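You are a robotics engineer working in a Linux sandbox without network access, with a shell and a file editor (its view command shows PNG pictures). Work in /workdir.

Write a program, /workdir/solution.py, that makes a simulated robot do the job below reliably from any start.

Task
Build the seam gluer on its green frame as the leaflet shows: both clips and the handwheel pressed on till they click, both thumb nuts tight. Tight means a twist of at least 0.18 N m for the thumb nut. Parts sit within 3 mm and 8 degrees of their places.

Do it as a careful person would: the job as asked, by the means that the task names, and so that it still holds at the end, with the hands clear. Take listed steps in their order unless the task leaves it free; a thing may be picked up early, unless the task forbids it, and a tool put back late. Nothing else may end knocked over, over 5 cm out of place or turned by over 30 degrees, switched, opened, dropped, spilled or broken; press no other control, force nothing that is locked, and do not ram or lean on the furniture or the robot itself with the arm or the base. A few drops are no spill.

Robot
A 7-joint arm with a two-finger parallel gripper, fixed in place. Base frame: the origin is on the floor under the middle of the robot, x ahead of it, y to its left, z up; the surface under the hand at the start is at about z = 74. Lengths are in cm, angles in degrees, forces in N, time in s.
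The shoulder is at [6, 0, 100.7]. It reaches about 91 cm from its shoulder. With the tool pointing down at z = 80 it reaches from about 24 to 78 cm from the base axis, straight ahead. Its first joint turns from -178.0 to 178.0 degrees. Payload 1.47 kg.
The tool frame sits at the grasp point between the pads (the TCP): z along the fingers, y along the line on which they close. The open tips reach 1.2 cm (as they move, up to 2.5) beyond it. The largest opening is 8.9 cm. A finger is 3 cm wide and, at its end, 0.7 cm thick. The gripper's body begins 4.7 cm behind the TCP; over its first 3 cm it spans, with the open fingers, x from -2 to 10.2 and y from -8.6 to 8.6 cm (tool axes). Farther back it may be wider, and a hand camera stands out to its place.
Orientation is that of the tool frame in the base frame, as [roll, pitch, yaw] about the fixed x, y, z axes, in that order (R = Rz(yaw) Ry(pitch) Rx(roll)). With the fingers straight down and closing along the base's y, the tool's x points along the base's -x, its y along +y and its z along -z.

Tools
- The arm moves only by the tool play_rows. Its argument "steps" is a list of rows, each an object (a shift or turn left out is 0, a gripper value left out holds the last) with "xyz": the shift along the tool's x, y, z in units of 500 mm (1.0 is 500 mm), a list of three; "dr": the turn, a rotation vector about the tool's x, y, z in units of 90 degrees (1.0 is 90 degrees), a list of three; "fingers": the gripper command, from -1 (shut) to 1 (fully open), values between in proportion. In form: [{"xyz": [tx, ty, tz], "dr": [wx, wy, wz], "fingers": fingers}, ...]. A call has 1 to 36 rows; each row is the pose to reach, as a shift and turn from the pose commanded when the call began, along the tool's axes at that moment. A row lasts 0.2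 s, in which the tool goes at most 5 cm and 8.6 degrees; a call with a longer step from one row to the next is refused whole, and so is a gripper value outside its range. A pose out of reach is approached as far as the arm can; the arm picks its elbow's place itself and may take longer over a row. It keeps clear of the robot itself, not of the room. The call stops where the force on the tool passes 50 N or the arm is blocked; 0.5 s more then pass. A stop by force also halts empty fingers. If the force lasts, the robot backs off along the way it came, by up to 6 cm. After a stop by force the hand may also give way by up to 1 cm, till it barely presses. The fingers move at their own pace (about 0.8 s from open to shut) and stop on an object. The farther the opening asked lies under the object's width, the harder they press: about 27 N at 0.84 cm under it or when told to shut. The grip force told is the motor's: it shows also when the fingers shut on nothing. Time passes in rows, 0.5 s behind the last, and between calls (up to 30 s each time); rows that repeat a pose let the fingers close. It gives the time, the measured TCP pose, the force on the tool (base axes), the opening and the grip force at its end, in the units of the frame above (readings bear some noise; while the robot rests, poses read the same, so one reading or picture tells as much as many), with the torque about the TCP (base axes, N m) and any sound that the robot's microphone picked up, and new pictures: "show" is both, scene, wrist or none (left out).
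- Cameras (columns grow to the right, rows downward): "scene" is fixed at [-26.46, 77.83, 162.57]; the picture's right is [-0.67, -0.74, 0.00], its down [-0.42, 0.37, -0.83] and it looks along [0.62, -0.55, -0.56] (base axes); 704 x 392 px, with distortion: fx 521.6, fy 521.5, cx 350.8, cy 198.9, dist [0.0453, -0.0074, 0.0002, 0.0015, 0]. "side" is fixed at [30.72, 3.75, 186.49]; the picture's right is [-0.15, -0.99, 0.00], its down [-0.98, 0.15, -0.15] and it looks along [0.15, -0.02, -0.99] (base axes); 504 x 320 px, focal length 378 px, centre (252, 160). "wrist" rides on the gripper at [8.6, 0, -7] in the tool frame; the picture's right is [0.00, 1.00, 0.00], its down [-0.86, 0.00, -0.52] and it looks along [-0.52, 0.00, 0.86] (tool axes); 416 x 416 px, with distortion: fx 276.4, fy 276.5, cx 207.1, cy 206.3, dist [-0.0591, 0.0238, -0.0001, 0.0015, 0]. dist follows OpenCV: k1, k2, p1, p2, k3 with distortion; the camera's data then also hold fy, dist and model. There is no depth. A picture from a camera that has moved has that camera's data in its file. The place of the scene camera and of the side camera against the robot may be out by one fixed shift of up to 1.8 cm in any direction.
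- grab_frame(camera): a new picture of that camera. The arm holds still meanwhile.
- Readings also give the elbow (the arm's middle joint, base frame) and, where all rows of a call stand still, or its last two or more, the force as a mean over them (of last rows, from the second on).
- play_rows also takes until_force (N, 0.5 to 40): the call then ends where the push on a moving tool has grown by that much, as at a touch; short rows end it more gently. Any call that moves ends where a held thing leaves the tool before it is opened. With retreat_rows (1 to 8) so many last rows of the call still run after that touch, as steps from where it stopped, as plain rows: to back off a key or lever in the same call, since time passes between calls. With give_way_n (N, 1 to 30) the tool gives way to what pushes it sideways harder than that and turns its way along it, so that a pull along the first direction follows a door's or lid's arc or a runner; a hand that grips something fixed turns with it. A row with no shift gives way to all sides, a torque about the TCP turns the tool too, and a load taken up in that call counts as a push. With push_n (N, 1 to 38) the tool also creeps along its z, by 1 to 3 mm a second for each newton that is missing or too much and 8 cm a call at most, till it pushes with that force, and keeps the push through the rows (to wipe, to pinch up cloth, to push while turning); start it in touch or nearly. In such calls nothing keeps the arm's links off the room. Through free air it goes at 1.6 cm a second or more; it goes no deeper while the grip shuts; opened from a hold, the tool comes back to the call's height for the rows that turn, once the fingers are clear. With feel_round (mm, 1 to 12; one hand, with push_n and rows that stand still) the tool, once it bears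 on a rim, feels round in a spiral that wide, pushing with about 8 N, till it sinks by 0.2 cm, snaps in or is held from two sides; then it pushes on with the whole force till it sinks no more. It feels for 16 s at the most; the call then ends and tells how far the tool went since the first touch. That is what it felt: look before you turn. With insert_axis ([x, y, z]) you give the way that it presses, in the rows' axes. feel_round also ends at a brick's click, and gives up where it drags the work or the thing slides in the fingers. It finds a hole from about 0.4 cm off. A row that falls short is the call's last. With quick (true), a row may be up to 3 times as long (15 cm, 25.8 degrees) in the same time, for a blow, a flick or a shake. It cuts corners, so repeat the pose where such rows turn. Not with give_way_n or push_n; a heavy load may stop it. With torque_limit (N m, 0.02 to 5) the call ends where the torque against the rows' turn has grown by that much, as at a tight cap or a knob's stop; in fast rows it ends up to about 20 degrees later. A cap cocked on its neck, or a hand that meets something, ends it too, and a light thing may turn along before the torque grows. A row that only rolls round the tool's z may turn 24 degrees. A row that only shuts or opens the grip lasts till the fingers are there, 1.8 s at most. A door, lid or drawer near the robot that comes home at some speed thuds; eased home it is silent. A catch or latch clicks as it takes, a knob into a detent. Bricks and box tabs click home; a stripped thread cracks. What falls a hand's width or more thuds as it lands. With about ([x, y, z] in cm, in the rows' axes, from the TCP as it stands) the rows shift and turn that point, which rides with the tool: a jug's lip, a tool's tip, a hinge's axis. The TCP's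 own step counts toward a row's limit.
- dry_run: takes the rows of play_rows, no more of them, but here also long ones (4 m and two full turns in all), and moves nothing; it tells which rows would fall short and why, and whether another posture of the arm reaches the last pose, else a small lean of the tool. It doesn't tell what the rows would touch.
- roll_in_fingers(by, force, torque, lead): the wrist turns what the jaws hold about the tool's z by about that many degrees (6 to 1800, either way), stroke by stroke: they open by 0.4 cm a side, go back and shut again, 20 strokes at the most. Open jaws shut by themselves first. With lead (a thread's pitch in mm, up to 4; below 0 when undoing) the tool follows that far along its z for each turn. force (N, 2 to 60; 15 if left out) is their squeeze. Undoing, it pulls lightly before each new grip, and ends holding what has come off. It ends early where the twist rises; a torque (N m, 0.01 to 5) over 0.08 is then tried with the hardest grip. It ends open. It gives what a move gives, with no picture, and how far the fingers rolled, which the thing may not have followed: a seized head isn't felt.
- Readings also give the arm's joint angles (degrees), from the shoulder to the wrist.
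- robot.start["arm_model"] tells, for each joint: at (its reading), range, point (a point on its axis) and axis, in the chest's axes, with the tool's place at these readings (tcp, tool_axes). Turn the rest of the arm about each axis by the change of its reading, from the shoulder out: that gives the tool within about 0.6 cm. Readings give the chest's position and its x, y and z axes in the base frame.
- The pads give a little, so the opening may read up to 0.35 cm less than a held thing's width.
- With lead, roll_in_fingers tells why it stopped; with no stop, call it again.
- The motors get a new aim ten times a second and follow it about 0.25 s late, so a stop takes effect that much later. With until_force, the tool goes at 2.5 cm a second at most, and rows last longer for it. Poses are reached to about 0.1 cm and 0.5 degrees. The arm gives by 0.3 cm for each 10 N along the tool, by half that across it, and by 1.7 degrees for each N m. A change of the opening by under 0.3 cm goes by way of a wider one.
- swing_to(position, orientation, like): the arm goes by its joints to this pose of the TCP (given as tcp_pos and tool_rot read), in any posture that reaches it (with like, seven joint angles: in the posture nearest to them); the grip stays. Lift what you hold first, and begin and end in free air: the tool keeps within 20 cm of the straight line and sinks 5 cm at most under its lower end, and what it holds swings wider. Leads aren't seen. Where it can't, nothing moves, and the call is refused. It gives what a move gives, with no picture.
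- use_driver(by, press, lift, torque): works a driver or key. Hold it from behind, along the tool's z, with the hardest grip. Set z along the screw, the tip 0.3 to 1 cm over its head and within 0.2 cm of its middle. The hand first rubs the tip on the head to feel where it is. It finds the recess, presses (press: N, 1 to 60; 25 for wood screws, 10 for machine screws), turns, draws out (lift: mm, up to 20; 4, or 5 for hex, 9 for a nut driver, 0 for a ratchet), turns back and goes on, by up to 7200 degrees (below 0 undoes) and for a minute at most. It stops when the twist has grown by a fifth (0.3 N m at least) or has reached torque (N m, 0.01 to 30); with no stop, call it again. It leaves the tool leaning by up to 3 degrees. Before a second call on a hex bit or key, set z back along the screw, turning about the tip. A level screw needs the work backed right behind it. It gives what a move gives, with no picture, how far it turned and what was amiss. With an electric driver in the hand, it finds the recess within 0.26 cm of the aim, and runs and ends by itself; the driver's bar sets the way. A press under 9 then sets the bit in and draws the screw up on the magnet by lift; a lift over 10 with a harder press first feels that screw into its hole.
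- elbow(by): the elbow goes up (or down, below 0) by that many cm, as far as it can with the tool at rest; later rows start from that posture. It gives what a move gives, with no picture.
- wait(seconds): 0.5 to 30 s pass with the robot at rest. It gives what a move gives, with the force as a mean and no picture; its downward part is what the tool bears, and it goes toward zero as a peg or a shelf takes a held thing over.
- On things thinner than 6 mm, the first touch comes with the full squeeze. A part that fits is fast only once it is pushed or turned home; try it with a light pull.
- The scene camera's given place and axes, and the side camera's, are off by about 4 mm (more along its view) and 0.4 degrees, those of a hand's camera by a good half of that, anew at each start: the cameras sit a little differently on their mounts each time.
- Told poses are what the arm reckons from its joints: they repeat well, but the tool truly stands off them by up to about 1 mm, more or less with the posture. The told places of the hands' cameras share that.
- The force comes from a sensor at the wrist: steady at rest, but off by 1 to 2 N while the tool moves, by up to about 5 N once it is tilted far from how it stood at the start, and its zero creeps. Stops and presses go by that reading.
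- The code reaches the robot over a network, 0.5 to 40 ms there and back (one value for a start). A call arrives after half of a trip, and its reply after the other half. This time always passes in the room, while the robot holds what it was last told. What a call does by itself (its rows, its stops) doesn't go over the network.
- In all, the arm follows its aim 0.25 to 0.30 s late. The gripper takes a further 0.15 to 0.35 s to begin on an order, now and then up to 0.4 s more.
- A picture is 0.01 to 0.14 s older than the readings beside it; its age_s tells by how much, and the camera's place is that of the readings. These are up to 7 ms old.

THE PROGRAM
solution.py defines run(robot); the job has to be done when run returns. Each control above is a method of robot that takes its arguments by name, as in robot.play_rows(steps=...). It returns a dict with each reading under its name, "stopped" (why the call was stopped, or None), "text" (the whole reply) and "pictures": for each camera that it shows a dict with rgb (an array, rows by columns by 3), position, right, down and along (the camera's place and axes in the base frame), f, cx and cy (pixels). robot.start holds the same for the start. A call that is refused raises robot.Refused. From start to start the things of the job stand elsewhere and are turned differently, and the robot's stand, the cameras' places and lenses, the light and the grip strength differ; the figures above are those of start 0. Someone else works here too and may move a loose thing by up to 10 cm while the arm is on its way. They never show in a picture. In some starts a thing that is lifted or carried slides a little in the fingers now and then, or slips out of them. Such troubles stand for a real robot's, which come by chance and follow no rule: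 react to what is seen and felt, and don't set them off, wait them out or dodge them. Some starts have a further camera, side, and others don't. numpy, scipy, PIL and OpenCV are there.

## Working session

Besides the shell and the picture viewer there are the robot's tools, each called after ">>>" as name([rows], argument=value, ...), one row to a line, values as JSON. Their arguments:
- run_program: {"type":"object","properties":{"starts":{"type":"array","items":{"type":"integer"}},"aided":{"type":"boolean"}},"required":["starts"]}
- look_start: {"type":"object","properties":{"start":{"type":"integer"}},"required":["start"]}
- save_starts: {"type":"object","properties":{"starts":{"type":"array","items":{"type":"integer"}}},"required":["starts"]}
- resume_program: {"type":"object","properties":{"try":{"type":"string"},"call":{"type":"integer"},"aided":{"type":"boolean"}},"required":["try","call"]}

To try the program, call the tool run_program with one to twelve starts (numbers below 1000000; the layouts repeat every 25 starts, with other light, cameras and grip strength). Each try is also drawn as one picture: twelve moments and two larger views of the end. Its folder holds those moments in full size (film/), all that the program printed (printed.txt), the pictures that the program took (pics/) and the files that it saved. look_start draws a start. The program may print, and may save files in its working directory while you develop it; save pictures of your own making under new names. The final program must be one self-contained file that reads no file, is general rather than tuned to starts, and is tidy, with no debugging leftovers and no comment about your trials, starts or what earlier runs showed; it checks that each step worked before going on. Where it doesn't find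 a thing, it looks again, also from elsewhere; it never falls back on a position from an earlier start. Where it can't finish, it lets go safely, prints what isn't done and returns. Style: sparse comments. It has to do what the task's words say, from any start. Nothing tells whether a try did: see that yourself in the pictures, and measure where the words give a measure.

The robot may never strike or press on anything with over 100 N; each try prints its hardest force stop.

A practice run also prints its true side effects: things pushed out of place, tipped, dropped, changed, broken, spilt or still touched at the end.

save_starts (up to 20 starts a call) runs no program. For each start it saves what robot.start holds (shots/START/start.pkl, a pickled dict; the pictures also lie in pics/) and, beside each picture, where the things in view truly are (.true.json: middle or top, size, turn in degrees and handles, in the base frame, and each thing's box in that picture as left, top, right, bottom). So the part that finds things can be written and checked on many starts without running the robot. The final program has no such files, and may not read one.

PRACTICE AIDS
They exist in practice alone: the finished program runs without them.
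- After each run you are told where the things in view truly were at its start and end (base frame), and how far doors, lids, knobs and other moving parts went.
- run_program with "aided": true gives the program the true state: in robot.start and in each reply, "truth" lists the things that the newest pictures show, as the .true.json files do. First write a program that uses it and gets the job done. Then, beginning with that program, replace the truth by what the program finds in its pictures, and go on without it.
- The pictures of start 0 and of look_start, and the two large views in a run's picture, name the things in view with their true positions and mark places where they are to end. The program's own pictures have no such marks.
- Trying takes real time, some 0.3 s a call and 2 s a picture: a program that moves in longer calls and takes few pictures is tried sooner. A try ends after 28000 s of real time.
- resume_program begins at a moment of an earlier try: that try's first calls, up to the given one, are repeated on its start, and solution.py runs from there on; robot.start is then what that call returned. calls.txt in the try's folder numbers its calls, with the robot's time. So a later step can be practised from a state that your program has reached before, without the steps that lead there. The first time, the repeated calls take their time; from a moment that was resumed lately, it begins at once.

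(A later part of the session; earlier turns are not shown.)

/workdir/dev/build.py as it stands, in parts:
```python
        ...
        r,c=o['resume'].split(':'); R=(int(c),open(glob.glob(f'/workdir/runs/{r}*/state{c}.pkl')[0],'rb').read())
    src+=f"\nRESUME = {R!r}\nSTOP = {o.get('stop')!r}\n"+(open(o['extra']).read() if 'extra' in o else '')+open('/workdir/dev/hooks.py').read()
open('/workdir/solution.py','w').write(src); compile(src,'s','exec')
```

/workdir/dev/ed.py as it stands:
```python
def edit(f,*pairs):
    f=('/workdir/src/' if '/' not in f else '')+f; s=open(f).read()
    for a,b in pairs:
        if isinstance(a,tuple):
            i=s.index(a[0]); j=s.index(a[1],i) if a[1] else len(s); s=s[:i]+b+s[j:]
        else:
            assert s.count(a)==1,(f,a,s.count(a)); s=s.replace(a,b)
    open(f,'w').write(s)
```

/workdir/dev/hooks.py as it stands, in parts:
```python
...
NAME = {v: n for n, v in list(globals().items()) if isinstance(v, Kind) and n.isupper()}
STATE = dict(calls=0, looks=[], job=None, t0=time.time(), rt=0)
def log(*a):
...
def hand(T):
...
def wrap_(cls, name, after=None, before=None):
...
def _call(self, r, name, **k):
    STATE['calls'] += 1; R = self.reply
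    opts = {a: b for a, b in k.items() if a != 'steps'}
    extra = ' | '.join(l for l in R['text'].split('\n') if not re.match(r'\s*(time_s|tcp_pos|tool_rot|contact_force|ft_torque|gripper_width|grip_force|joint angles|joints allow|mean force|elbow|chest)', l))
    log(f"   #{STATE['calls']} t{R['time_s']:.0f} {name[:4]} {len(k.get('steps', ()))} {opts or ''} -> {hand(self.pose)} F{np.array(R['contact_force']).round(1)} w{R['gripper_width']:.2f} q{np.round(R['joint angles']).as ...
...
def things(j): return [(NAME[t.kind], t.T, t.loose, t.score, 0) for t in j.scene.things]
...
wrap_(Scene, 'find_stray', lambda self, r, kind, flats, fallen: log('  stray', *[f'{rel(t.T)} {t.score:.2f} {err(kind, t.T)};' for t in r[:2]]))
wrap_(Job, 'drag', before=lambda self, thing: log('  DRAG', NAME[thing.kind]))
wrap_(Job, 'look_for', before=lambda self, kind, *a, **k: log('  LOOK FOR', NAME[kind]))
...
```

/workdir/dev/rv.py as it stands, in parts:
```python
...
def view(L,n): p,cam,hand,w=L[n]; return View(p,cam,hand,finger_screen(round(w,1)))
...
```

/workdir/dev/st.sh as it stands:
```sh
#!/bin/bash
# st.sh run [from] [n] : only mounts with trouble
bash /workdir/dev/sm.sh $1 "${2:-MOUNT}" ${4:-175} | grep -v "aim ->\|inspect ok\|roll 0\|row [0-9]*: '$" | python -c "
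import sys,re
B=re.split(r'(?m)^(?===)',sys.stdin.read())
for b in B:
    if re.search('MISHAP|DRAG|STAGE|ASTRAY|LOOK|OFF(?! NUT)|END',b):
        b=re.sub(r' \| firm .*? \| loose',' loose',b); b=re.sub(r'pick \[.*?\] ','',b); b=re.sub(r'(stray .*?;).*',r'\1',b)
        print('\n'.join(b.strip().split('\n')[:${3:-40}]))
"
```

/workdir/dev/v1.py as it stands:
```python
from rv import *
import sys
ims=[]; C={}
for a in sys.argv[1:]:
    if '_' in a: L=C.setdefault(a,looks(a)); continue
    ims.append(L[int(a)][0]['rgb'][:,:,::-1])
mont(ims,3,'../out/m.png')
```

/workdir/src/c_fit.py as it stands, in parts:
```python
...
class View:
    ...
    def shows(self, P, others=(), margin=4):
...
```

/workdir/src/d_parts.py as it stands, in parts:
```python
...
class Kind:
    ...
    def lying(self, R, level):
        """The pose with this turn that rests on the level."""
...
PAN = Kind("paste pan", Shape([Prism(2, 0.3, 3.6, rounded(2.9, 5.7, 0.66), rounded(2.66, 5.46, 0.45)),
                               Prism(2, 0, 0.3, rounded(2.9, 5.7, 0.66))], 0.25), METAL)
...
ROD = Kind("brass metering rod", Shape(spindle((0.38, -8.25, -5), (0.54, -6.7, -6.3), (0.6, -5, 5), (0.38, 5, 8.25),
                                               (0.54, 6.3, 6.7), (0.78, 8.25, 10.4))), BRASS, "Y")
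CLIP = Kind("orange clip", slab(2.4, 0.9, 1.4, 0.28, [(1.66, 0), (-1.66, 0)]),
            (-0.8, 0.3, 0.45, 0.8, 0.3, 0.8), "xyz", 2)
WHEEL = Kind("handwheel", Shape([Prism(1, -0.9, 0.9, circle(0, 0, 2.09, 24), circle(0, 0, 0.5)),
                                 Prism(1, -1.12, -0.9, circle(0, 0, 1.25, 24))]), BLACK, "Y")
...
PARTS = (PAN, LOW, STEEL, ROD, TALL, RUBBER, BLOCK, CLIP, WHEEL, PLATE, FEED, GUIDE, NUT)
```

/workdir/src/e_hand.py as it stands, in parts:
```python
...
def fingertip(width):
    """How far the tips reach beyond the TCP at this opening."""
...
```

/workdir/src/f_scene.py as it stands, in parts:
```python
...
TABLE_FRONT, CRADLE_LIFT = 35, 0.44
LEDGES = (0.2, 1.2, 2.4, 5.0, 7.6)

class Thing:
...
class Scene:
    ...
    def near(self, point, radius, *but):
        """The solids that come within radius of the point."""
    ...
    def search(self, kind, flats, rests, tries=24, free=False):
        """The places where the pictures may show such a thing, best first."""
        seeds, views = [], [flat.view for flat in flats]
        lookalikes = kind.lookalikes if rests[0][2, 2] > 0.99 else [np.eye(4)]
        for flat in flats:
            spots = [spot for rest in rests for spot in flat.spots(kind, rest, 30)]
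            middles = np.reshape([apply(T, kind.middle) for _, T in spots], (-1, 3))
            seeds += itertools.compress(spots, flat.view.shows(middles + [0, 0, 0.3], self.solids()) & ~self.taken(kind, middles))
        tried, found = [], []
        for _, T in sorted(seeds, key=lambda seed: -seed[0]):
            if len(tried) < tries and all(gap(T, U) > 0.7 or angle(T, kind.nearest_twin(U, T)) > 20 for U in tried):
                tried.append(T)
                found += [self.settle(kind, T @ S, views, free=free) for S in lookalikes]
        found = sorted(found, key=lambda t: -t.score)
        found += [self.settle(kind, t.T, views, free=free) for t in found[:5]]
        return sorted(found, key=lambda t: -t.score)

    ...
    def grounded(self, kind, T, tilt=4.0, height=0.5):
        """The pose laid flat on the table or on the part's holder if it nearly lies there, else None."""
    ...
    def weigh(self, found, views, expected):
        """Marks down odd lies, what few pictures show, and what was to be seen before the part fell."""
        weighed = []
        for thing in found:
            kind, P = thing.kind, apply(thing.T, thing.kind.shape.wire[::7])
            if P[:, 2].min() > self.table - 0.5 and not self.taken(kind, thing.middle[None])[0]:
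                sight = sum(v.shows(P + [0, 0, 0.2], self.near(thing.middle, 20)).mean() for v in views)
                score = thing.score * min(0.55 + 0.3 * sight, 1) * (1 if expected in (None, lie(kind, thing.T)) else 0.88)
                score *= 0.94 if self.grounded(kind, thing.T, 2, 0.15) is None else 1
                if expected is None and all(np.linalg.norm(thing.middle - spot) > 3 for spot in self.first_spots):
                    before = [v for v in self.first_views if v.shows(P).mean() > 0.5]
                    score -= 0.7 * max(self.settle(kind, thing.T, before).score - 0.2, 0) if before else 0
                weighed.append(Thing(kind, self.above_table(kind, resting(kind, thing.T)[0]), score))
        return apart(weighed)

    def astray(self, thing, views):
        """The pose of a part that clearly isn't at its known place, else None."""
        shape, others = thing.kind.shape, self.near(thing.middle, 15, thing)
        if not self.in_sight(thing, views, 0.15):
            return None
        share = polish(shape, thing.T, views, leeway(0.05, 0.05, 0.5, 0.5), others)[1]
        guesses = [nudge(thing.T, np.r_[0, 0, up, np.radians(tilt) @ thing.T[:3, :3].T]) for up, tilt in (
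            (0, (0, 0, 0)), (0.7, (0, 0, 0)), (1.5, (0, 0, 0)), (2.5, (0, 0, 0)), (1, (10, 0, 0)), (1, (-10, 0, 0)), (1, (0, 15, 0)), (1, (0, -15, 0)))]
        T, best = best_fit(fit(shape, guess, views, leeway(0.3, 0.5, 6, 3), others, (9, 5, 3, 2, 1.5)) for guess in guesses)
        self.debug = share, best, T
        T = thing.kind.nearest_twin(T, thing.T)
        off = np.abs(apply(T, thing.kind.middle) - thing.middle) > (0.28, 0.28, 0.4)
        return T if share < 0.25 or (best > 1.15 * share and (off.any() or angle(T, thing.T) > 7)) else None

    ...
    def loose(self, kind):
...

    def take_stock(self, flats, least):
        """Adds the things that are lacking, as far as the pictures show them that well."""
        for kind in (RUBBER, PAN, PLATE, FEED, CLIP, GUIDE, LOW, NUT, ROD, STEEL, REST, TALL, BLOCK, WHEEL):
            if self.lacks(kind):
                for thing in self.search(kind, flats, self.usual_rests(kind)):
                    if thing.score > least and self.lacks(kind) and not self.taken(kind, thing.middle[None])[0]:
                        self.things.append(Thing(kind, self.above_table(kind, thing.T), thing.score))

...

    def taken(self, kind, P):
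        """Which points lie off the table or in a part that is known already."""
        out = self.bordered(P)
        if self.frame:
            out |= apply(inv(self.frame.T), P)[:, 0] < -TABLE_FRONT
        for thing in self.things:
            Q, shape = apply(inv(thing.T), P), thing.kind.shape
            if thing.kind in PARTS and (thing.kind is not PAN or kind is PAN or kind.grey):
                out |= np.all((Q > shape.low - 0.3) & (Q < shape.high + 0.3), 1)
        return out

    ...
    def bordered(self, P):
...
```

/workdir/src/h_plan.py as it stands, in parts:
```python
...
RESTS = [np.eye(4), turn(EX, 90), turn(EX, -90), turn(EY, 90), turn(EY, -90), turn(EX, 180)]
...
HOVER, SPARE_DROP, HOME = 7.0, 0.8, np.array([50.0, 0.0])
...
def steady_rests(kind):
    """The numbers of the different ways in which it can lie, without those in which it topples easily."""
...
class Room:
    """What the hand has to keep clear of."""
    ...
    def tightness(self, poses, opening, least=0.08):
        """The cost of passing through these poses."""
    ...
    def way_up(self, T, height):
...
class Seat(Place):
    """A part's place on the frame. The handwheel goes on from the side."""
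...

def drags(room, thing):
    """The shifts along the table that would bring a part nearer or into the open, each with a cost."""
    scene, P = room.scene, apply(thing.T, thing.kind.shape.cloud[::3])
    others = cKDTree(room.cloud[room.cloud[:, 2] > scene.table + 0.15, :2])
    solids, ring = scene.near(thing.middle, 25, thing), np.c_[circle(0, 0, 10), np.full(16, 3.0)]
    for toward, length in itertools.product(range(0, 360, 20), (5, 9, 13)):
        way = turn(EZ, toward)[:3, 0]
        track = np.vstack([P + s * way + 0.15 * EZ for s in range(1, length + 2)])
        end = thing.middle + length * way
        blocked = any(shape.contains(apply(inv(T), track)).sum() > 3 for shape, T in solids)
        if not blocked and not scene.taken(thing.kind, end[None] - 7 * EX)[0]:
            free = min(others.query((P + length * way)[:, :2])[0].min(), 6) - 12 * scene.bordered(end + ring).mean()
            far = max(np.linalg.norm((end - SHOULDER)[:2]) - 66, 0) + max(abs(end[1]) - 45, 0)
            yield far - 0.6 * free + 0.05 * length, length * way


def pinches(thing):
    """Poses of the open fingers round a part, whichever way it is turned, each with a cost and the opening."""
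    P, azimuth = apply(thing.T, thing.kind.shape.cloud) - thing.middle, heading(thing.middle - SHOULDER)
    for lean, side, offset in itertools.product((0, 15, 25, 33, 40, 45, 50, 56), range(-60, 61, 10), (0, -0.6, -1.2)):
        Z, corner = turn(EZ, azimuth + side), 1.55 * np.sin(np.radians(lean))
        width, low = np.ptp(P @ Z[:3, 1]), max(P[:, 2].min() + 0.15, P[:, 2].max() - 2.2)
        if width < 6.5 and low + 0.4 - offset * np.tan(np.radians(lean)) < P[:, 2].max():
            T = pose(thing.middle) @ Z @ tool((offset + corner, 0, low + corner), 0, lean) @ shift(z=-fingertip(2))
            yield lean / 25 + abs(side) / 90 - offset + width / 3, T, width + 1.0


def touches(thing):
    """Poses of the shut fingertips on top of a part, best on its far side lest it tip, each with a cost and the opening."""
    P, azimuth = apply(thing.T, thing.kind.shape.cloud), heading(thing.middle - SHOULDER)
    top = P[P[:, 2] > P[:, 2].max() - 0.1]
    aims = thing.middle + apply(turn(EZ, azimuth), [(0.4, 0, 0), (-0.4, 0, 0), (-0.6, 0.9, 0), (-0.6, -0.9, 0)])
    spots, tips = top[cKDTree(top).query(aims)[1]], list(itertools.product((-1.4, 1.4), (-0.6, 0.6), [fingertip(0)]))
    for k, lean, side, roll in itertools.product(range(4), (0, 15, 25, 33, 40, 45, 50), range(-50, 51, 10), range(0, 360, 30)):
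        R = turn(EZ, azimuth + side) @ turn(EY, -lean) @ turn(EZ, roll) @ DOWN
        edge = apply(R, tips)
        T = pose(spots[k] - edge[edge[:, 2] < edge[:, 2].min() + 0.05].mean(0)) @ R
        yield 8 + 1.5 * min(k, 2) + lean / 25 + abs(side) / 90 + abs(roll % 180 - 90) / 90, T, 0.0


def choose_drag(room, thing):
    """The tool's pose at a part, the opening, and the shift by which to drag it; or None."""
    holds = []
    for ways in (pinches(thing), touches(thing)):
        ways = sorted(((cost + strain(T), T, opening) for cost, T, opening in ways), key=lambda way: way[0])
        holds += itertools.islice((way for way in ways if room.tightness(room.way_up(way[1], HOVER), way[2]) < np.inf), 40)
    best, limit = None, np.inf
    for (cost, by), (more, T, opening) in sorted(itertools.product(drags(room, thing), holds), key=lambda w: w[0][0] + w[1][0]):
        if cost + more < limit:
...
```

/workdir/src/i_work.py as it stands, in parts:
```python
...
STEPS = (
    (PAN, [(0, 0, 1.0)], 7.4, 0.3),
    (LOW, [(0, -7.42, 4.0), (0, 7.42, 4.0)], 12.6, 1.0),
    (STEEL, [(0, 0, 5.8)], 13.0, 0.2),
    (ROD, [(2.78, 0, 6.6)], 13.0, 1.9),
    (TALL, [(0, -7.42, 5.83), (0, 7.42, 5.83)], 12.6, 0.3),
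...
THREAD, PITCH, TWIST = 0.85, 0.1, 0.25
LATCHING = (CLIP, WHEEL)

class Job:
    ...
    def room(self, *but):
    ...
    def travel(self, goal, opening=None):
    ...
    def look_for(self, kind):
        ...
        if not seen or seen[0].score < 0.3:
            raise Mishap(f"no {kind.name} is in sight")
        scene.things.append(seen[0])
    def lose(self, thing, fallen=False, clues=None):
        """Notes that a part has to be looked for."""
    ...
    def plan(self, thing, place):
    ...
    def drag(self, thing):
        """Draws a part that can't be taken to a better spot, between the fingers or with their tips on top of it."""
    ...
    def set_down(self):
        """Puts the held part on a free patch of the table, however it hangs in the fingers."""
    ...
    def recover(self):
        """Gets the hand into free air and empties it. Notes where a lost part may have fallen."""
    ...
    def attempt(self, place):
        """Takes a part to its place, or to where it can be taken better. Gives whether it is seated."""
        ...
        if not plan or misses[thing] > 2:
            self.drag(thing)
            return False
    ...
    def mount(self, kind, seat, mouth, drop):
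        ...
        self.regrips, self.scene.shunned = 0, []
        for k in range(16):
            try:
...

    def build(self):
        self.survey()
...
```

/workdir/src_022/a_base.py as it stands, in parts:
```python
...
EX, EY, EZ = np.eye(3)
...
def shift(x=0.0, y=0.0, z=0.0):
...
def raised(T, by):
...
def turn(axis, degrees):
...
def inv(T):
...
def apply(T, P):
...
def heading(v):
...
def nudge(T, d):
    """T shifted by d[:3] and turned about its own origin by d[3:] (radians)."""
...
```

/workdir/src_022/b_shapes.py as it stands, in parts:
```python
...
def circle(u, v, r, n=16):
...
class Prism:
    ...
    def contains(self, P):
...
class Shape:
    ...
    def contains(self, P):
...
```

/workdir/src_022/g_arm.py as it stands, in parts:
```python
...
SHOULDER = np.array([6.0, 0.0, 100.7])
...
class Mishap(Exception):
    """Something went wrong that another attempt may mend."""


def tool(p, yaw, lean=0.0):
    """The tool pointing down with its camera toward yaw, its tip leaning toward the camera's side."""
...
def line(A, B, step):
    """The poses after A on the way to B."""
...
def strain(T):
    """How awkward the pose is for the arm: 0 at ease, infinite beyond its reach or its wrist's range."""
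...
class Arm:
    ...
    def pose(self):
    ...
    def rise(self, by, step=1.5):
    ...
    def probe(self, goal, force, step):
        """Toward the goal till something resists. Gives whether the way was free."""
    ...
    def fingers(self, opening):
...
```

View /workdir/runs/023_start0/film.png

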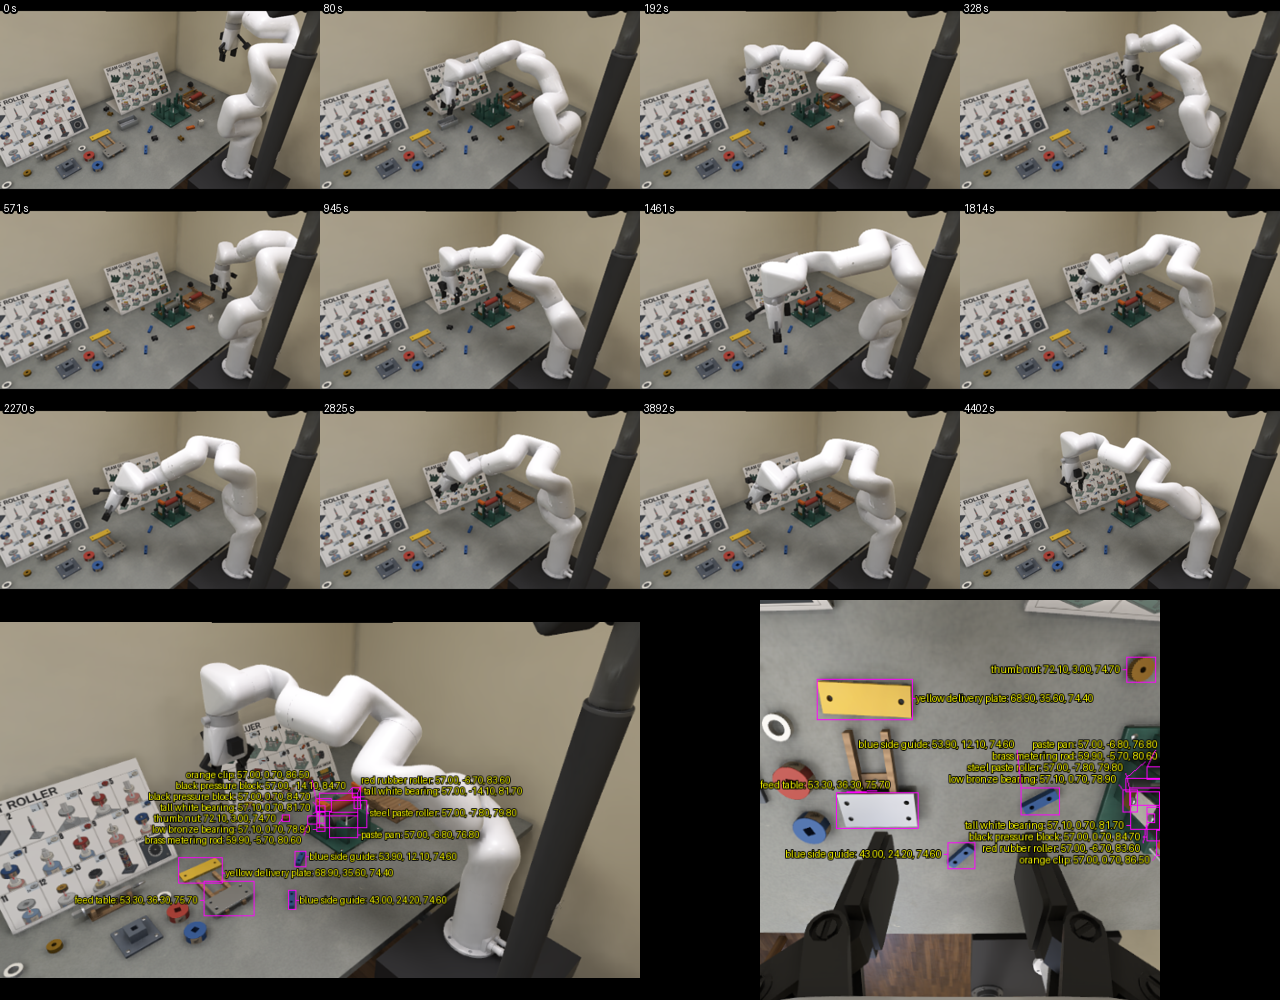

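```bash
cd /workdir; sed -n '/MOUNT CLIP (0, -7/,/MOUNT CLIP (0, 7/p' runs/023_start0/log.txt | grep "#\|MISHAP" | cut -c1-150 | head -14;  bash dev/st.sh 023_start1 "MOUNT" 26 150 | grep -v "^ confirm\|^ held" | cut -c1-150 | head -64
```

```text
   #372 t996 play 1  -> [ 0.03  7.36 20.26] yaw -0.1 tilt [0.1 0.1] F[-0.3  0.1  0.5] w2.48 q[-37   8  61  -5] 
   #373 t1000 play 17  -> [ -0.91 -12.96   9.48] yaw -99.8 tilt [0.1 0.2] F[ 0.3 -0.3  0.7] w6.28 q[-48  29  52  59] 
   #374 look
   #375 t1002 play 1  -> [ -0.93 -12.93   9.47] yaw -99.8 tilt [0.1 0.2] F[-0.1 -0.3  0.6] w6.28 q[-48  29  52  59] 
   #376 t1006 play 13 {'until_force': 6} -> [ -0.95 -12.96   4.47] yaw -99.8 tilt [0.2 0.1] F[ 0.  -0.3  1.1] w6.28 q[-44  35  47  55] stopped in row 
   #377 t1007 play 5  -> [ -1.03 -12.92  11.42] yaw -99.8 tilt [0.1 0.1] F[-0.4 -0.3  0.5] w6.28 q[-50  28  54  60] 
  MISHAP the grip on the orange clip failed
   #378 t1009 play 7  -> [ -0.98 -12.98  19.48] yaw -99.8 tilt [0.1 0.1] F[-0.5 -0.2  0.5] w6.28 q[-54  20  64  64] 
   #379 t1015 play 23  -> [-17.65   0.8   10.02] yaw 68.6 tilt [0.1 0.1] F[ 0.3 -0.4  0.5] w5.48 q[-48 -20  41 -64] 
   #380 look
   #381 t1017 play 1  -> [-17.63   0.71   9.91] yaw 68.6 tilt [0.2 0.1] F[-0.2 -0.3  0.8] w3.28 q[-48 -20  41 -64] 
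   #382 t1020 play 12 {'until_force': 6} -> [-17.71   0.73   3.96] yaw 68.3 tilt [0.  0.1] F[-0.2 -0.2  0.7] w3.28 q[-54  -5  26 -75] 
   #383 t1022 play 6 {'until_force': 5} -> [-17.68   0.7    2.93] yaw 68.3 tilt [0.  0.1] F[-0.1 -0.2  0.9] w3.28 q[-54   2  23 -80] 
   #384 t1023 play 2  -> [-17.68   0.69   2.93] yaw 68.3 tilt [0.  0.1] F[-0.4 -0.2  0.6] w0.00 q[-54   2  23 -80] 
== MOUNT LOW (0, 7.42, 4.0) after call 63 real 377 robot 171
 plan LOW at [57.87 28.77 74.95] cost 3.0 yaw -38.7 tilt [-0. 0.] w1.92 put yaw 0.0 tilt [-0. -0.] drop 0.3 direct
 INJECT at [0.91 30.57 14.02] yaw -38.6 tilt [-0.1 -0.]
 MISHAP injected drop
 LOOK FOR LOW
 stray [-0.61 27.21 1.01] r[87.4 -25. -23.8] 0.77 T-E [-0.09 0.08 -0.06];
 stray [-0.6 27.19 0.97] r[87.6 -24.6 -24.4] 0.77 T-E [-0.1 0.1 -0.02];
 plan LOW at [55.89 24.62 75.01] cost 21.0 yaw -31.5 tilt [-0. 0.] w1.80 put yaw 0.0 tilt [0. -0.] drop 0.0 STAGE
 LOOK FOR LOW
 stray [-22.19 -18.96 1.] r[90. -1.5 0.9] 0.72 T-E [0.02 -0.02 -0.06];
 stray [-22.24 -18.96 0.96] r[90. 0.3 0.2] 0.76 T-E [0.06 -0.02 -0.02];
 plan LOW at [34.74 -21.72 75.01] cost 13.3 yaw -90.0 tilt [38. 0.] w3.20 put yaw 30.0 tilt [26. -45.] drop 0.0 STAGE
 LOOK FOR LOW
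 stray [-22.19 -19.89 0.01] r[0.3 0.2 -59.8] 0.76 T-E [0.01 0.02 -0.07];
 stray [-22.2 -19.87 0.02] r[0.7 0.1 -59.8] 0.77 T-E [0.02 -0. -0.07];
 plan LOW at [34.78 -21.75 74.95] cost 3.0 yaw -59.7 tilt [-0. 0.] w1.92 put yaw 0.0 tilt [-0. -0.] drop 0.3 direct
== MOUNT TALL (0, -7.42, 5.83) after call 188 real 886 robot 562
 plan TALL at [68.83 0.85 75.96] cost 0.1 yaw 35.1 tilt [-0. -0.] w1.92 put yaw 0.0 tilt [-0. -0.] drop 0.0 direct
 INJECT at [11.85 2.66 14.87] yaw 35.1 tilt [0. 0.]
 #196 t478 play 4 -> [9.42 0.72 20.44] yaw 27.9 F[0.4 -0.4 -0.3] w3.36 heard: thud
 MISHAP injected drop
 LOOK FOR TALL
 stray [12.28 2.74 0.07] r[-0.3 0.1 21.9] 0.79 T-E [0.05 0.07 -0.13];
 stray [12.33 2.77 0.12] r[-0.1 -0.2 21.8] 0.80 T-E [0. 0.04 -0.18];
 plan TALL at [69.22 0.95 75.96] cost 0.0 yaw 22.1 tilt [-0. -0.] w1.92 put yaw 0.0 tilt [-0. -0.] drop 0.0 direct
 #223 t548 play 5 {'push_n': 10, 'feel_round': 4, } -> [-0.04 -7.39 10.41] yaw -0.0 F[-0.1 -0.2 1.] w1.92 the tool went since the first touch: [-0.02,
== MOUNT TALL (0, 7.42, 5.83) after call 226 real 1045 robot 680
 LOOK FOR TALL
 stray [-5.07 27.71 0.11] r[-0.1 0.2 -47.5] 0.81 T-E [-0. 0.01 -0.16];
 stray [-5.05 27.7 0.11] r[-0. -0.1 -47.] 0.78 T-E [-0.01 0.02 -0.16];
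 plan TALL at [51.84 25.94 75.95] cost 0.0 yaw -47.3 tilt [-0. 0.] w1.92 put yaw 0.0 tilt [-0. -0.] drop 0.0 direct
== MOUNT RUBBER (0, 0, 9.6) after call 268 real 1200 robot 801
 plan RUBBER at [56.91 -25.26 77.71] cost 0.0 yaw -89.9 tilt [-1. -0.] w3.22 put yaw -90.0 tilt [-0. -0.] drop 0.0 direct
 INJECT at [-0.05 -19.5 20.5] yaw -89.9 tilt [0. -0.]
 #278 t656 play 4 -> [-0.04 -7.89 20.54] yaw -90.0 F[-0.6 -0.4 -0.2] w4.64 heard: thud
 MISHAP injected drop
 LOOK FOR RUBBER
 stray [12.86 -23.97 1.91] r[3.1 1.8 66.8] 0.62 T-E [-0.04 0.09 -0.07];
 stray [12.82 -23.94 2.05] r[3.5 2. 67.1] 0.67 T-E [0. 0.05 -0.2];
 plan RUBBER at [69.82 -25.77 76.02] cost 0.3 yaw -23.1 tilt [-0.7 -2.2] w3.22 put yaw -90.0 tilt [-6. -0.] drop 0.0 direct
 MISHAP the grip on the red rubber roller failed
 plan RUBBER at [69.82 -25.77 76.01] cost 1.5 yaw -23.0 tilt [-0.7 -2.2] w3.22 put yaw -90.0 tilt [-6. -0.] drop 0.0 direct
 OFF STEEL [-0.07 0.22 -0.05]
== MOUNT BLOCK (0, -7.42, 9.67) after call 315 real 1328 robot 911
 plan BLOCK at [44.64 13.59 75.09] cost 0.6 yaw 23.1 tilt [-0. -0.] w1.92 put yaw 0.0 tilt [-0. -0.] drop 0.0 direct
 OFF STEEL [-0.07 0.22 -0.05]
== MOUNT BLOCK (0, 7.42, 9.67) after call 331 real 1378 robot 957
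 plan BLOCK at [66.22 16.54 75.09] cost 0.6 yaw -18.7 tilt [-0. -0.] w1.92 put yaw 0.0 tilt [-0. -0.] drop 0.0 direct
 OFF STEEL [-0.07 0.22 -0.05]
== MOUNT CLIP (0, -7.42, 11.83) after call 345 real 1420 robot 997
 plan CLIP at [54.96 -39.95 74.75] cost 0.5 yaw 9.6 tilt [-0. 0.] w1.80 put yaw 0.0 tilt [-0. -0.] drop 0.0 direct
 INJECT at [-2.43 -27.23 20.5] yaw 7.9 tilt [0. -0.]
 #354 t794 play 4 -> [-1.03 -15.39 20.45] yaw 3.4 F[0. -0.2 0.] w3.29 heard: thud
 MISHAP injected drop
 LOOK FOR CLIP
 stray [15.66 -20.81 0.01] r[-0.1 -0.1 69.6] 0.84 ;
 stray [15.63 -20.84 0.13] r[-0.6 -0.2 69.3] 0.80 ;
 plan CLIP at [72.59 -22.67 74.75] cost 0.8 yaw 69.2 tilt [-0. 0.] w1.80 put yaw 0.0 tilt [-0. -0.] drop 0.0 direct
 #381 t844 play 9 {'until_force': 25} -> [0.03 -7.34 14.7] yaw 0.0 F[-7.6 4.7 12.] w1.81 heard: snap
 OFF STEEL [-0.07 0.22 -0.05]
== MOUNT CLIP (0, 7.42, 11.83) after call 385 real 1514 robot 1074
 LOOK FOR CLIP
 stray [-1.51 -21.79 0.6] r[0.1 -2.3 -37.3] 0.75 T-E [-0.05 -0. -0.05];
 stray [-1.57 -21.8 0.58] r[-0. -0. -37.1] 0.79 T-E [-0. 0.01 -0.04];
```

```bash
cd /workdir; bash dev/st.sh 023_start7 "MOUNT" 16 150 | grep -v "^ held" | cut -c1-150 | head -40; for s in 1 7; do grep -n "INJECT" runs/023_start$s/log.txt | tail -1; tac runs/023_start$s/log.txt | sed '/INJECT/q' | tac | grep "look$" | head -8 | tr '\n' ' '; done
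```

```text
== MOUNT STEEL (0, 0, 5.8) after call 77 real 458 robot 237
 confirm 0.48 moved [0.03 0.02 0.08] 0.7 T-E [-0.12 0.06 -0.05]
 plan STEEL at [54.52 -31.36 77.55] cost 1.2 yaw -89.9 tilt [0.3 0.] w4.43 put yaw -89.9 tilt [0. -0.] drop 0.0 direct
 INJECT at [-3.25 -10.12 20.5] yaw -89.7 tilt [0. -0.]
 MISHAP injected drop
 LOOK FOR STEEL
 stray [0.41 -1.57 5.61] r[-0. -0.5 -179.7] 0.34 ;
 stray [-7.81 -10.53 4.4] r[-6.1 0. 13.8] 0.43 T-E [-0.07 0.01 0.06];
 stray [-7.74 -10.49 4.53] r[-6.3 0. 14.3] 0.57 T-E [-0.14 -0.03 -0.07];
 confirm 0.59 moved [-0.02 -0.06 0.03] 0.2 T-E [-0.12 0.03 -0.09]
 plan STEEL at [54.62 -18.33 78.79] cost 4.0 yaw -74.5 tilt [-0.8 -20.1] w4.43 put yaw -89.9 tilt [0. -0.] drop 0.0 direct
== MOUNT ROD (2.78, 0, 6.6) after call 124 real 741 robot 410
 confirm 0.63 moved [-0.07 0.01 0.01] 0.3 T-E [-0.15 0.07 -0.09]
 plan ROD at [68.55 -29.17 77.49] cost 5.5 yaw -89.7 tilt [0.3 0.] w1.21 put yaw -89.9 tilt [0. -0.] drop 1.2 direct
 INJECT at [2.8 0.06 20.5] yaw -90.0 tilt [0. -0.]
 MISHAP injected drop
 LOOK FOR ROD
 stray [4.04 1.54 2.04] r[-3.8 0. -5.4] 0.65 T-E [-0.12 -0.02 -0.1];
 stray [4.07 1.54 2.05] r[-3.7 0. -5.3] 0.68 T-E [-0.15 -0.02 -0.1];
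 confirm 0.74 moved [-0.02 -0. -0.03] 0.0 T-E [-0.13 -0.02 -0.07]
 plan ROD at [66.23 -4.08 76.07] NONE
 DRAG ROD
 MISHAP there is no way to take the brass metering rod
 LOOK FOR ROD
 stray [4.06 1.55 2.03] r[-3.7 0. -5.5] 0.68 T-E [-0.15 -0.03 -0.08];
 stray [4.07 1.53 2.05] r[-3.6 0. -5.2] 0.67 T-E [-0.15 -0.01 -0.1];
 confirm 0.74 moved [-0.03 0.02 -0.04] 0.2 T-E [-0.12 -0.02 -0.07]
586:  INJECT at [-0.15  3.75 20.5 ] yaw -4.6 tilt [ 0. -0.]
   #426 look    #428 look    #430 look    #432 look    #434 look    #436 look    #438 look    #440 look 198:  INJECT at [ 2.8   0.06 20.5 ] yaw -90.0 tilt [ 0. -0.]
   #138 look    #140 look    #142 look    #144 look    #146 look    #148 look    #150 look    #152 look 
```

```bash
cd /workdir/dev; export OMP_NUM_THREADS=1; tac ../runs/023_start1/log.txt | sed '/INJECT/q' | tac | grep "stray" | head -5 | cut -c1-200; python v1.py 023_start1 426 428 430 023_start7 146 148 150
```

```text
  stray
  stray
  stray
  stray
  stray
```

View /workdir/out/m.png

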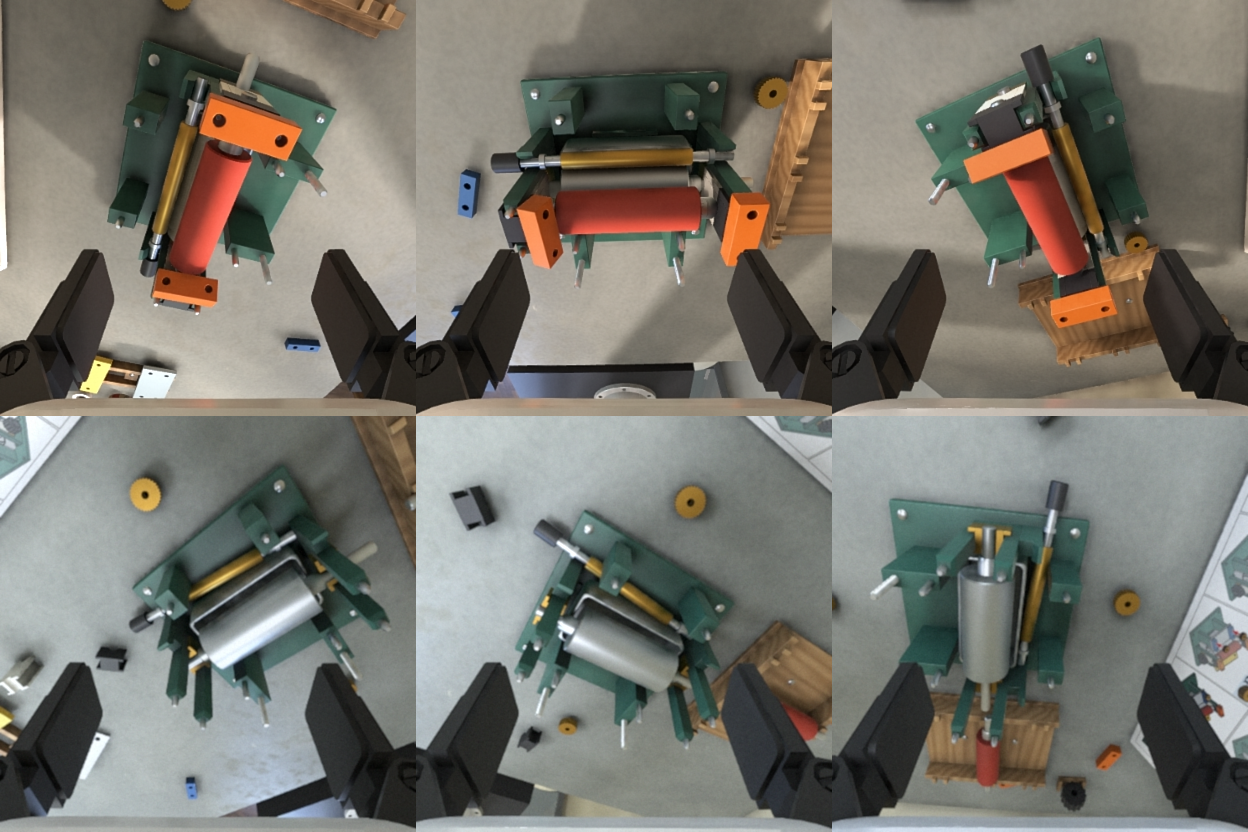

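```bash
cd /workdir/dev; export OMP_NUM_THREADS=1; python - <<'E'
from ed import edit
edit('f_scene.py',
('LEDGES = (0.2, 1.2, 2.4, 5.0, 7.6)','LEDGES = (0.2, 1.2, 2.4, 5.0, 7.6, 9.6, 11.6)'),
('''            seeds += itertools.compress(spots, flat.view.shows(middles + [0, 0, 0.3], self.solids()) & ~self.taken(kind, middles))
''','''            sound = flat.view.shows(middles + [0, 0, 0.3], self.solids()) & ~self.taken(kind, middles)
            seeds += [(score, T) for score, T in itertools.compress(spots, sound) if not free or self.borne(kind, T, 2.5)]
'''),
('''                score *= 0.94 if self.grounded(kind, thing.T, 2, 0.15) is None else 1
''','''                if self.grounded(kind, thing.T, 2, 0.15) is None:
                    score *= 0.94 if self.borne(kind, thing.T, 1.0) else 0.55
                if self.inside(apply(thing.T, kind.shape.cloud[::5])).mean() > 0.25:
                    score *= 0.55
'''),
('''    def astray(self''','''    def inside(self, P, *but):
        """Which of these points lie in a solid."""
        solids = self.near(P.mean(0), np.linalg.norm(np.ptp(P, axis=0)), *but)
        return np.any([np.zeros(len(P), bool)] + [shape.contains(apply(inv(T), P)) for shape, T in solids], 0)

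    def borne(self, kind, T, within):
        """Whether something lies that close under a part at this pose."""
        P = apply(T, kind.shape.wire[::len(kind.shape.wire) // 60])
        P = np.vstack([P - drop * EZ for drop in np.arange(0, within + 0.01, 0.25)])
        return P[:, 2].min() < self.table or self.inside(P).any()

    def astray(self'''))
edit('h_plan.py',
(('def drags','def touches'),'''def drags(room, thing):
    """The shifts along the table that would bring a part nearer or into the open, each with a cost."""
    scene, P = room.scene, apply(thing.T, thing.kind.shape.cloud[::3])
    others = cKDTree(room.cloud[room.cloud[:, 2] > scene.table + 0.15, :2])
    ring, lengthwise = np.c_[circle(0, 0, 10), np.full(16, 3.0)], heading(thing.T[:3, thing.kind.size.argmax()])
    for toward, length in itertools.product([*range(0, 360, 20), lengthwise, lengthwise + 180], (5, 9, 13)):
        way = turn(EZ, toward)[:3, 0]
        blocked = any(scene.inside(P + s * way + 0.2 * EZ, thing).mean() > 0.02 for s in range(1, length + 2))
        end = thing.middle + length * way
        if not blocked and not scene.taken(thing.kind, end[None] - 7 * EX, thing)[0]:
            free = min(np.mean(np.sort(others.query((P + length * way)[:, :2])[0])[:len(P) // 2]), 6)
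            far = max(np.linalg.norm((end - SHOULDER)[:2]) - 66, 0) + max(abs(end[1]) - 45, 0)
            yield far - 0.6 * free + 7 * scene.bordered(end + ring).mean() + 0.05 * length, length * way


def pinches(thing, aim):
    """Poses of the open fingers round a spot of a part, however it is turned, each with a cost and the opening."""
    cloud = apply(thing.T, thing.kind.shape.cloud[::2]) - aim
    for yaw in range(0, 360, 15):
        P = apply(turn(EZ, -yaw), cloud)
        P = P[abs(P[:, 0]) < 2.2]
        top, low, high = P[:, 2].max(), P[:, 1].min(), P[:, 1].max()
        bites = np.unique(np.minimum([0.7, 1.2, 2.2], np.ptp(P[:, 2]) - 0.15)) if high - low < 6.5 else ()
        for lean, offset, bite in itertools.product((0, 15, -15, 30, -30, 40, 48, 56), (0, 0.6, 1.2), bites):
            side = 1.55 * np.sin(np.radians(lean))
            if bite > 0.4 + (1.55 * np.cos(np.radians(lean)) + offset - abs(side)) * np.tan(np.radians(abs(lean))):
                T = tool((side - np.sign(lean) * offset, (low + high) / 2, top - bite + abs(side)), 0, lean)
                cost = abs(lean) / 25 + offset + (high - low) / 3 + max(1.5 - bite, 0)
                yield cost, pose(aim) @ turn(EZ, yaw) @ T @ shift(z=-fingertip(2)), high - low + 0.8


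'''),
(('def choose_drag',None),'''def choose_rescue(room, thing):
    """For a part that has no proper grip: the tool's pose, the opening, and the shift to drag it by or None to lift it."""
    def clear(holds):
        holds = sorted(((cost + strain(T), T, opening) for cost, T, opening in holds), key=lambda hold: hold[0])
        holds = (hold for hold in holds if hold[0] < np.inf and room.tightness(room.way_up(hold[1], HOVER), hold[2]) < np.inf)
        return list(itertools.islice(holds, 30))

    holds, length = clear(pinches(thing, thing.middle)), thing.kind.size.max()
    if holds:
        return *min(holds, key=lambda hold: hold[0] + room.tightness([hold[1]], hold[2]))[1:], None
    ends = [thing.middle + s * (length / 2 - 1) * thing.T[:3, thing.kind.size.argmax()] for s in (1, -1)]
    holds = sum((clear(pinches(thing, end)) for end in ends if length > 4), clear(touches(thing)))
    best, limit = None, np.inf
    for (cost, by), (more, T, opening) in sorted(itertools.product(drags(room, thing), holds), key=lambda w: w[0][0] + w[1][0]):
        if cost + more < limit:
            total = cost + more + room.tightness(line(T, pose(by) @ T, 1.5) + room.way_up(pose(by) @ T, HOVER), opening)
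            if total < limit:
                limit, best = total, (T, opening, by)
    return best
'''))
edit('f_scene.py',('def taken(self, kind, P):','def taken(self, kind, P, but=None):'),
('if thing.kind in PARTS and (thing.kind is not PAN','if thing is not but and thing.kind in PARTS and (thing.kind is not PAN'))
edit('i_work.py',
(('    def drag','    def take'),'''    def rescue(self, thing):
        """Gets a part that can't be taken to a better spot: pinched anyhow, or drawn with the fingertips on top of it."""
        arm, way = self.arm, choose_rescue(self.room(thing), thing)
        self.scene.shunned = []
        if not way:
            self.lose(thing, fallen=True)
            raise Mishap(f"there is no way to take the {thing.kind.name}", 4)
        at, opening, by = way
        self.travel(raised(at, HOVER), opening)
        above = arm.probe(raised(at, 1.0), 6, 0.5)
        if above and opening:
            arm.probe(at, 5, 0.2)
            arm.fingers(0)
            if by is None and arm.width > 0.5:
                self.held, self.grip, self.width = thing, inv(thing.T) @ arm.pose, arm.width
                arm.rise(HOVER)
                return self.set_down()
            if arm.width > 0.5:
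                arm.rise(0.15)
                arm.probe(pose(by) @ arm.aim, 14, 0.5)
            arm.fingers(opening)
        elif above and not arm.probe(raised(at, -0.6), 3, 0.1):
            end = pose(by) @ raised(arm.pose, -0.35)
            arm.rise(-0.35, step=0.1)
            arm.probe(end, 14, 0.5)
        thing.T = shift(*(arm.pose - at)[:2, 3]) @ thing.T
        self.lose(thing)
        arm.rise(HOVER)

'''),
('self.drag(thing)','self.rescue(thing)'),
('raise Mishap(f"no {kind.name} is in sight")','raise Mishap(f"no {kind.name} is in sight", 6)'),
(('        for k in range(16):','    def build'),'''        patience = PATIENCE
        while patience > 0:
            try:
                if patience < PATIENCE:
                    self.recover()
                if self.attempt(place):
                    return
                patience -= 1
            except Mishap as mishap:
                print(f"{mishap}; trying again")
                patience -= mishap.weight
        raise Mishap(f"the {kind.name} couldn't be seated")

'''),
('LATCHING = (CLIP, WHEEL)','LATCHING, PATIENCE = (CLIP, WHEEL), 18'))
edit('g_arm.py',('''    """Something went wrong that another attempt may mend."""
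''','''    """Something went wrong that another attempt may mend; the greater the weight, the less likely."""

    def __init__(self, text, weight=1):
        super().__init__(text)
        self.weight = weight
'''))
edit('/workdir/dev/hooks.py',("wrap_(Job, 'drag', before=lambda self, thing: log('  DRAG', NAME[thing.kind]))","""wrap_(Job, 'rescue', before=lambda self, thing: log('  DRAG', NAME[thing.kind]))
_cr = choose_rescue
def choose_rescue(room, thing):
    w = _cr(room, thing); log('  rescue', w and f'{hand(w[0])} open {w[1]:.1f} by {w[2]}'); return w"""),
("    STATE['calls'] += 1; R = self.reply\n","    STATE['calls'] += 1; R = self.reply\n    if time.time() - STATE['t0'] > globals().get('LIMIT', 3600): raise SystemExit\n"))
E
cat > p5.py <<'E'
from v8 import *
# parts dropped onto the frame: how many can be got out
seed=int(sys.argv[1]); rng=np.random.default_rng(seed); S0,V=scene(int(sys.argv[2])); Tf=S0.frame.T; N=int(sys.argv[3])
def stage(kind):
    S=copy.copy(S0); S.things=[S0.frame]+[Thing(t.kind,t.T) for t in S0.things[1:]]; S.shunned=[]
    for k,seats,mouth,drop in STEPS:
        if k is kind: break
        for seat,t in zip(seats,S.loose(k)): t.T=Tf@shift(*seat); t.loose=False
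    return S,S.loose(kind)[0],Seat(kind,Tf@shift(*seats[0]),mouth+1-seats[0][2],drop)
def solve(S,thing,place):
    J=Job.__new__(Job); J.scene=S; J.held=None; J.regrips=0; txt=''
    for _ in range(4):
        if J.plan(thing,place): return txt+'grip'
        d=choose_rescue(Room(S,thing),thing)
        if not d: return txt+'DEAD'
        if d[2] is None: return txt+'lift'
        txt+='pull-' if d[1] else 'top-'; thing.T=pose(d[2])@thing.T
    return txt+'LOOP'
for kind in [globals()[n] for n in sys.argv[4:]]:
    out=[]; t0=time.time()
    while len(out)<N:
        S,thing,place=stage(kind); rest=rng.choice(sorted(steady_rests(kind)))
        if kind is ROD and not out: T=Tf@nudge(pose([4.04,1.54,2.04]),np.r_[0,0,0,np.radians([-3.8,0,-5.4])])
        else:
            T=kind.lying(turn(EZ,rng.uniform(0,360) if kind.size.max()<8 else rng.normal(0,20))@RESTS[rest],S.table+rng.choice([0.95,0.95,1.32,0.02])); T=shift(*(apply(Tf,[rng.uniform(-11,10),rng.uniform(-10.5,10.5),0])-apply(T,kind.middle))[:2])@T
            P=apply(T,kind.shape.cloud)
            if S.inside(P,thing).any() or not (S.inside(apply(T,kind.middle)[None]-(apply(T,kind.middle)[2]-P[:,2].min()+0.1)*EZ,thing).any() or P[:,2].min()<S.table+0.1): continue
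            if any(S.inside(apply(T,kind.middle)[None]+z*EZ,thing).any() for z in np.arange(0,12,0.3)): continue
        thing.T=T; p=apply(inv(Tf),thing.middle); r=solve(S,thing,place); out.append(r if r in('grip','lift') else f'{r}@{p.round(1)}r{rest}')
    print(NAME[kind],dict(collections.Counter(out)),f'{time.time()-t0:.0f}s',flush=True)
E
(timeout 560 python p5.py 1 2 10 ROD LOW BLOCK > o1 2>&1 & timeout 560 python p5.py 2 0 10 TALL CLIP NUT > o2 2>&1; wait); cat o1 o2
```

```text
ROD {'pull-grip@[4.1 2.6 2. ]r0': 1, 'grip': 5, 'lift': 3, 'pull-grip@[-11.   -6.2   0.8]r0': 1} 164s
LOW {'grip': 10} 24s
BLOCK {'grip': 9, 'lift': 1} 58s
TALL {'grip': 10} 40s
CLIP {'grip': 10} 55s
NUT {'grip': 10} 40s
```

```bash
cd /workdir; ls; ls src dev; wc -l src/*.py
```

```text
data
dev
out
pics
runs
shots
solution.py
src
src_022
src_old
start0
dev:
all.py
build.py
c1.py
c2.py
c3.py
c4.py
e1.py
e2.py
e3.py
e4.py
ed.py
frame.pkl
g_fing.py
g_fix.py
g_frame.py
g_parts.py
geo.py
gfit.py
hooks.py
lg.sh
m1.py
mont.py
mosaic.py
o1
o2
p1.py
p2.py
p3.py
p4.py
p5.py
q.py
rv.py
sm.sh
st.sh
stress.py
survey.py
t1.py
t10.py
t11.py
t2.py
t3.py
t4.py
t4b.py
t5.py
t6.py
t7.py
t8.py
t9.py
truth.py
v1.py
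v10.py
v11.py
v12.py
v13.py
v14.py
v15.py
v16.py
v2.py
v3.py
v4.py
v5.py
v6.py
v7.py
v8.py
v9.py
x1.py
xlib.py
xs.py

src:
a_base.py
b_shapes.py
c_fit.py
d_parts.py
e_hand.py
f_scene.py
g_arm.py
h_plan.py
i_work.py
   80 src/a_base.py
  132 src/b_shapes.py
  247 src/c_fit.py
  133 src/d_parts.py
   39 src/e_hand.py
  262 src/f_scene.py
  153 src/g_arm.py
  335 src/h_plan.py
  440 src/i_work.py
 1821 total
```

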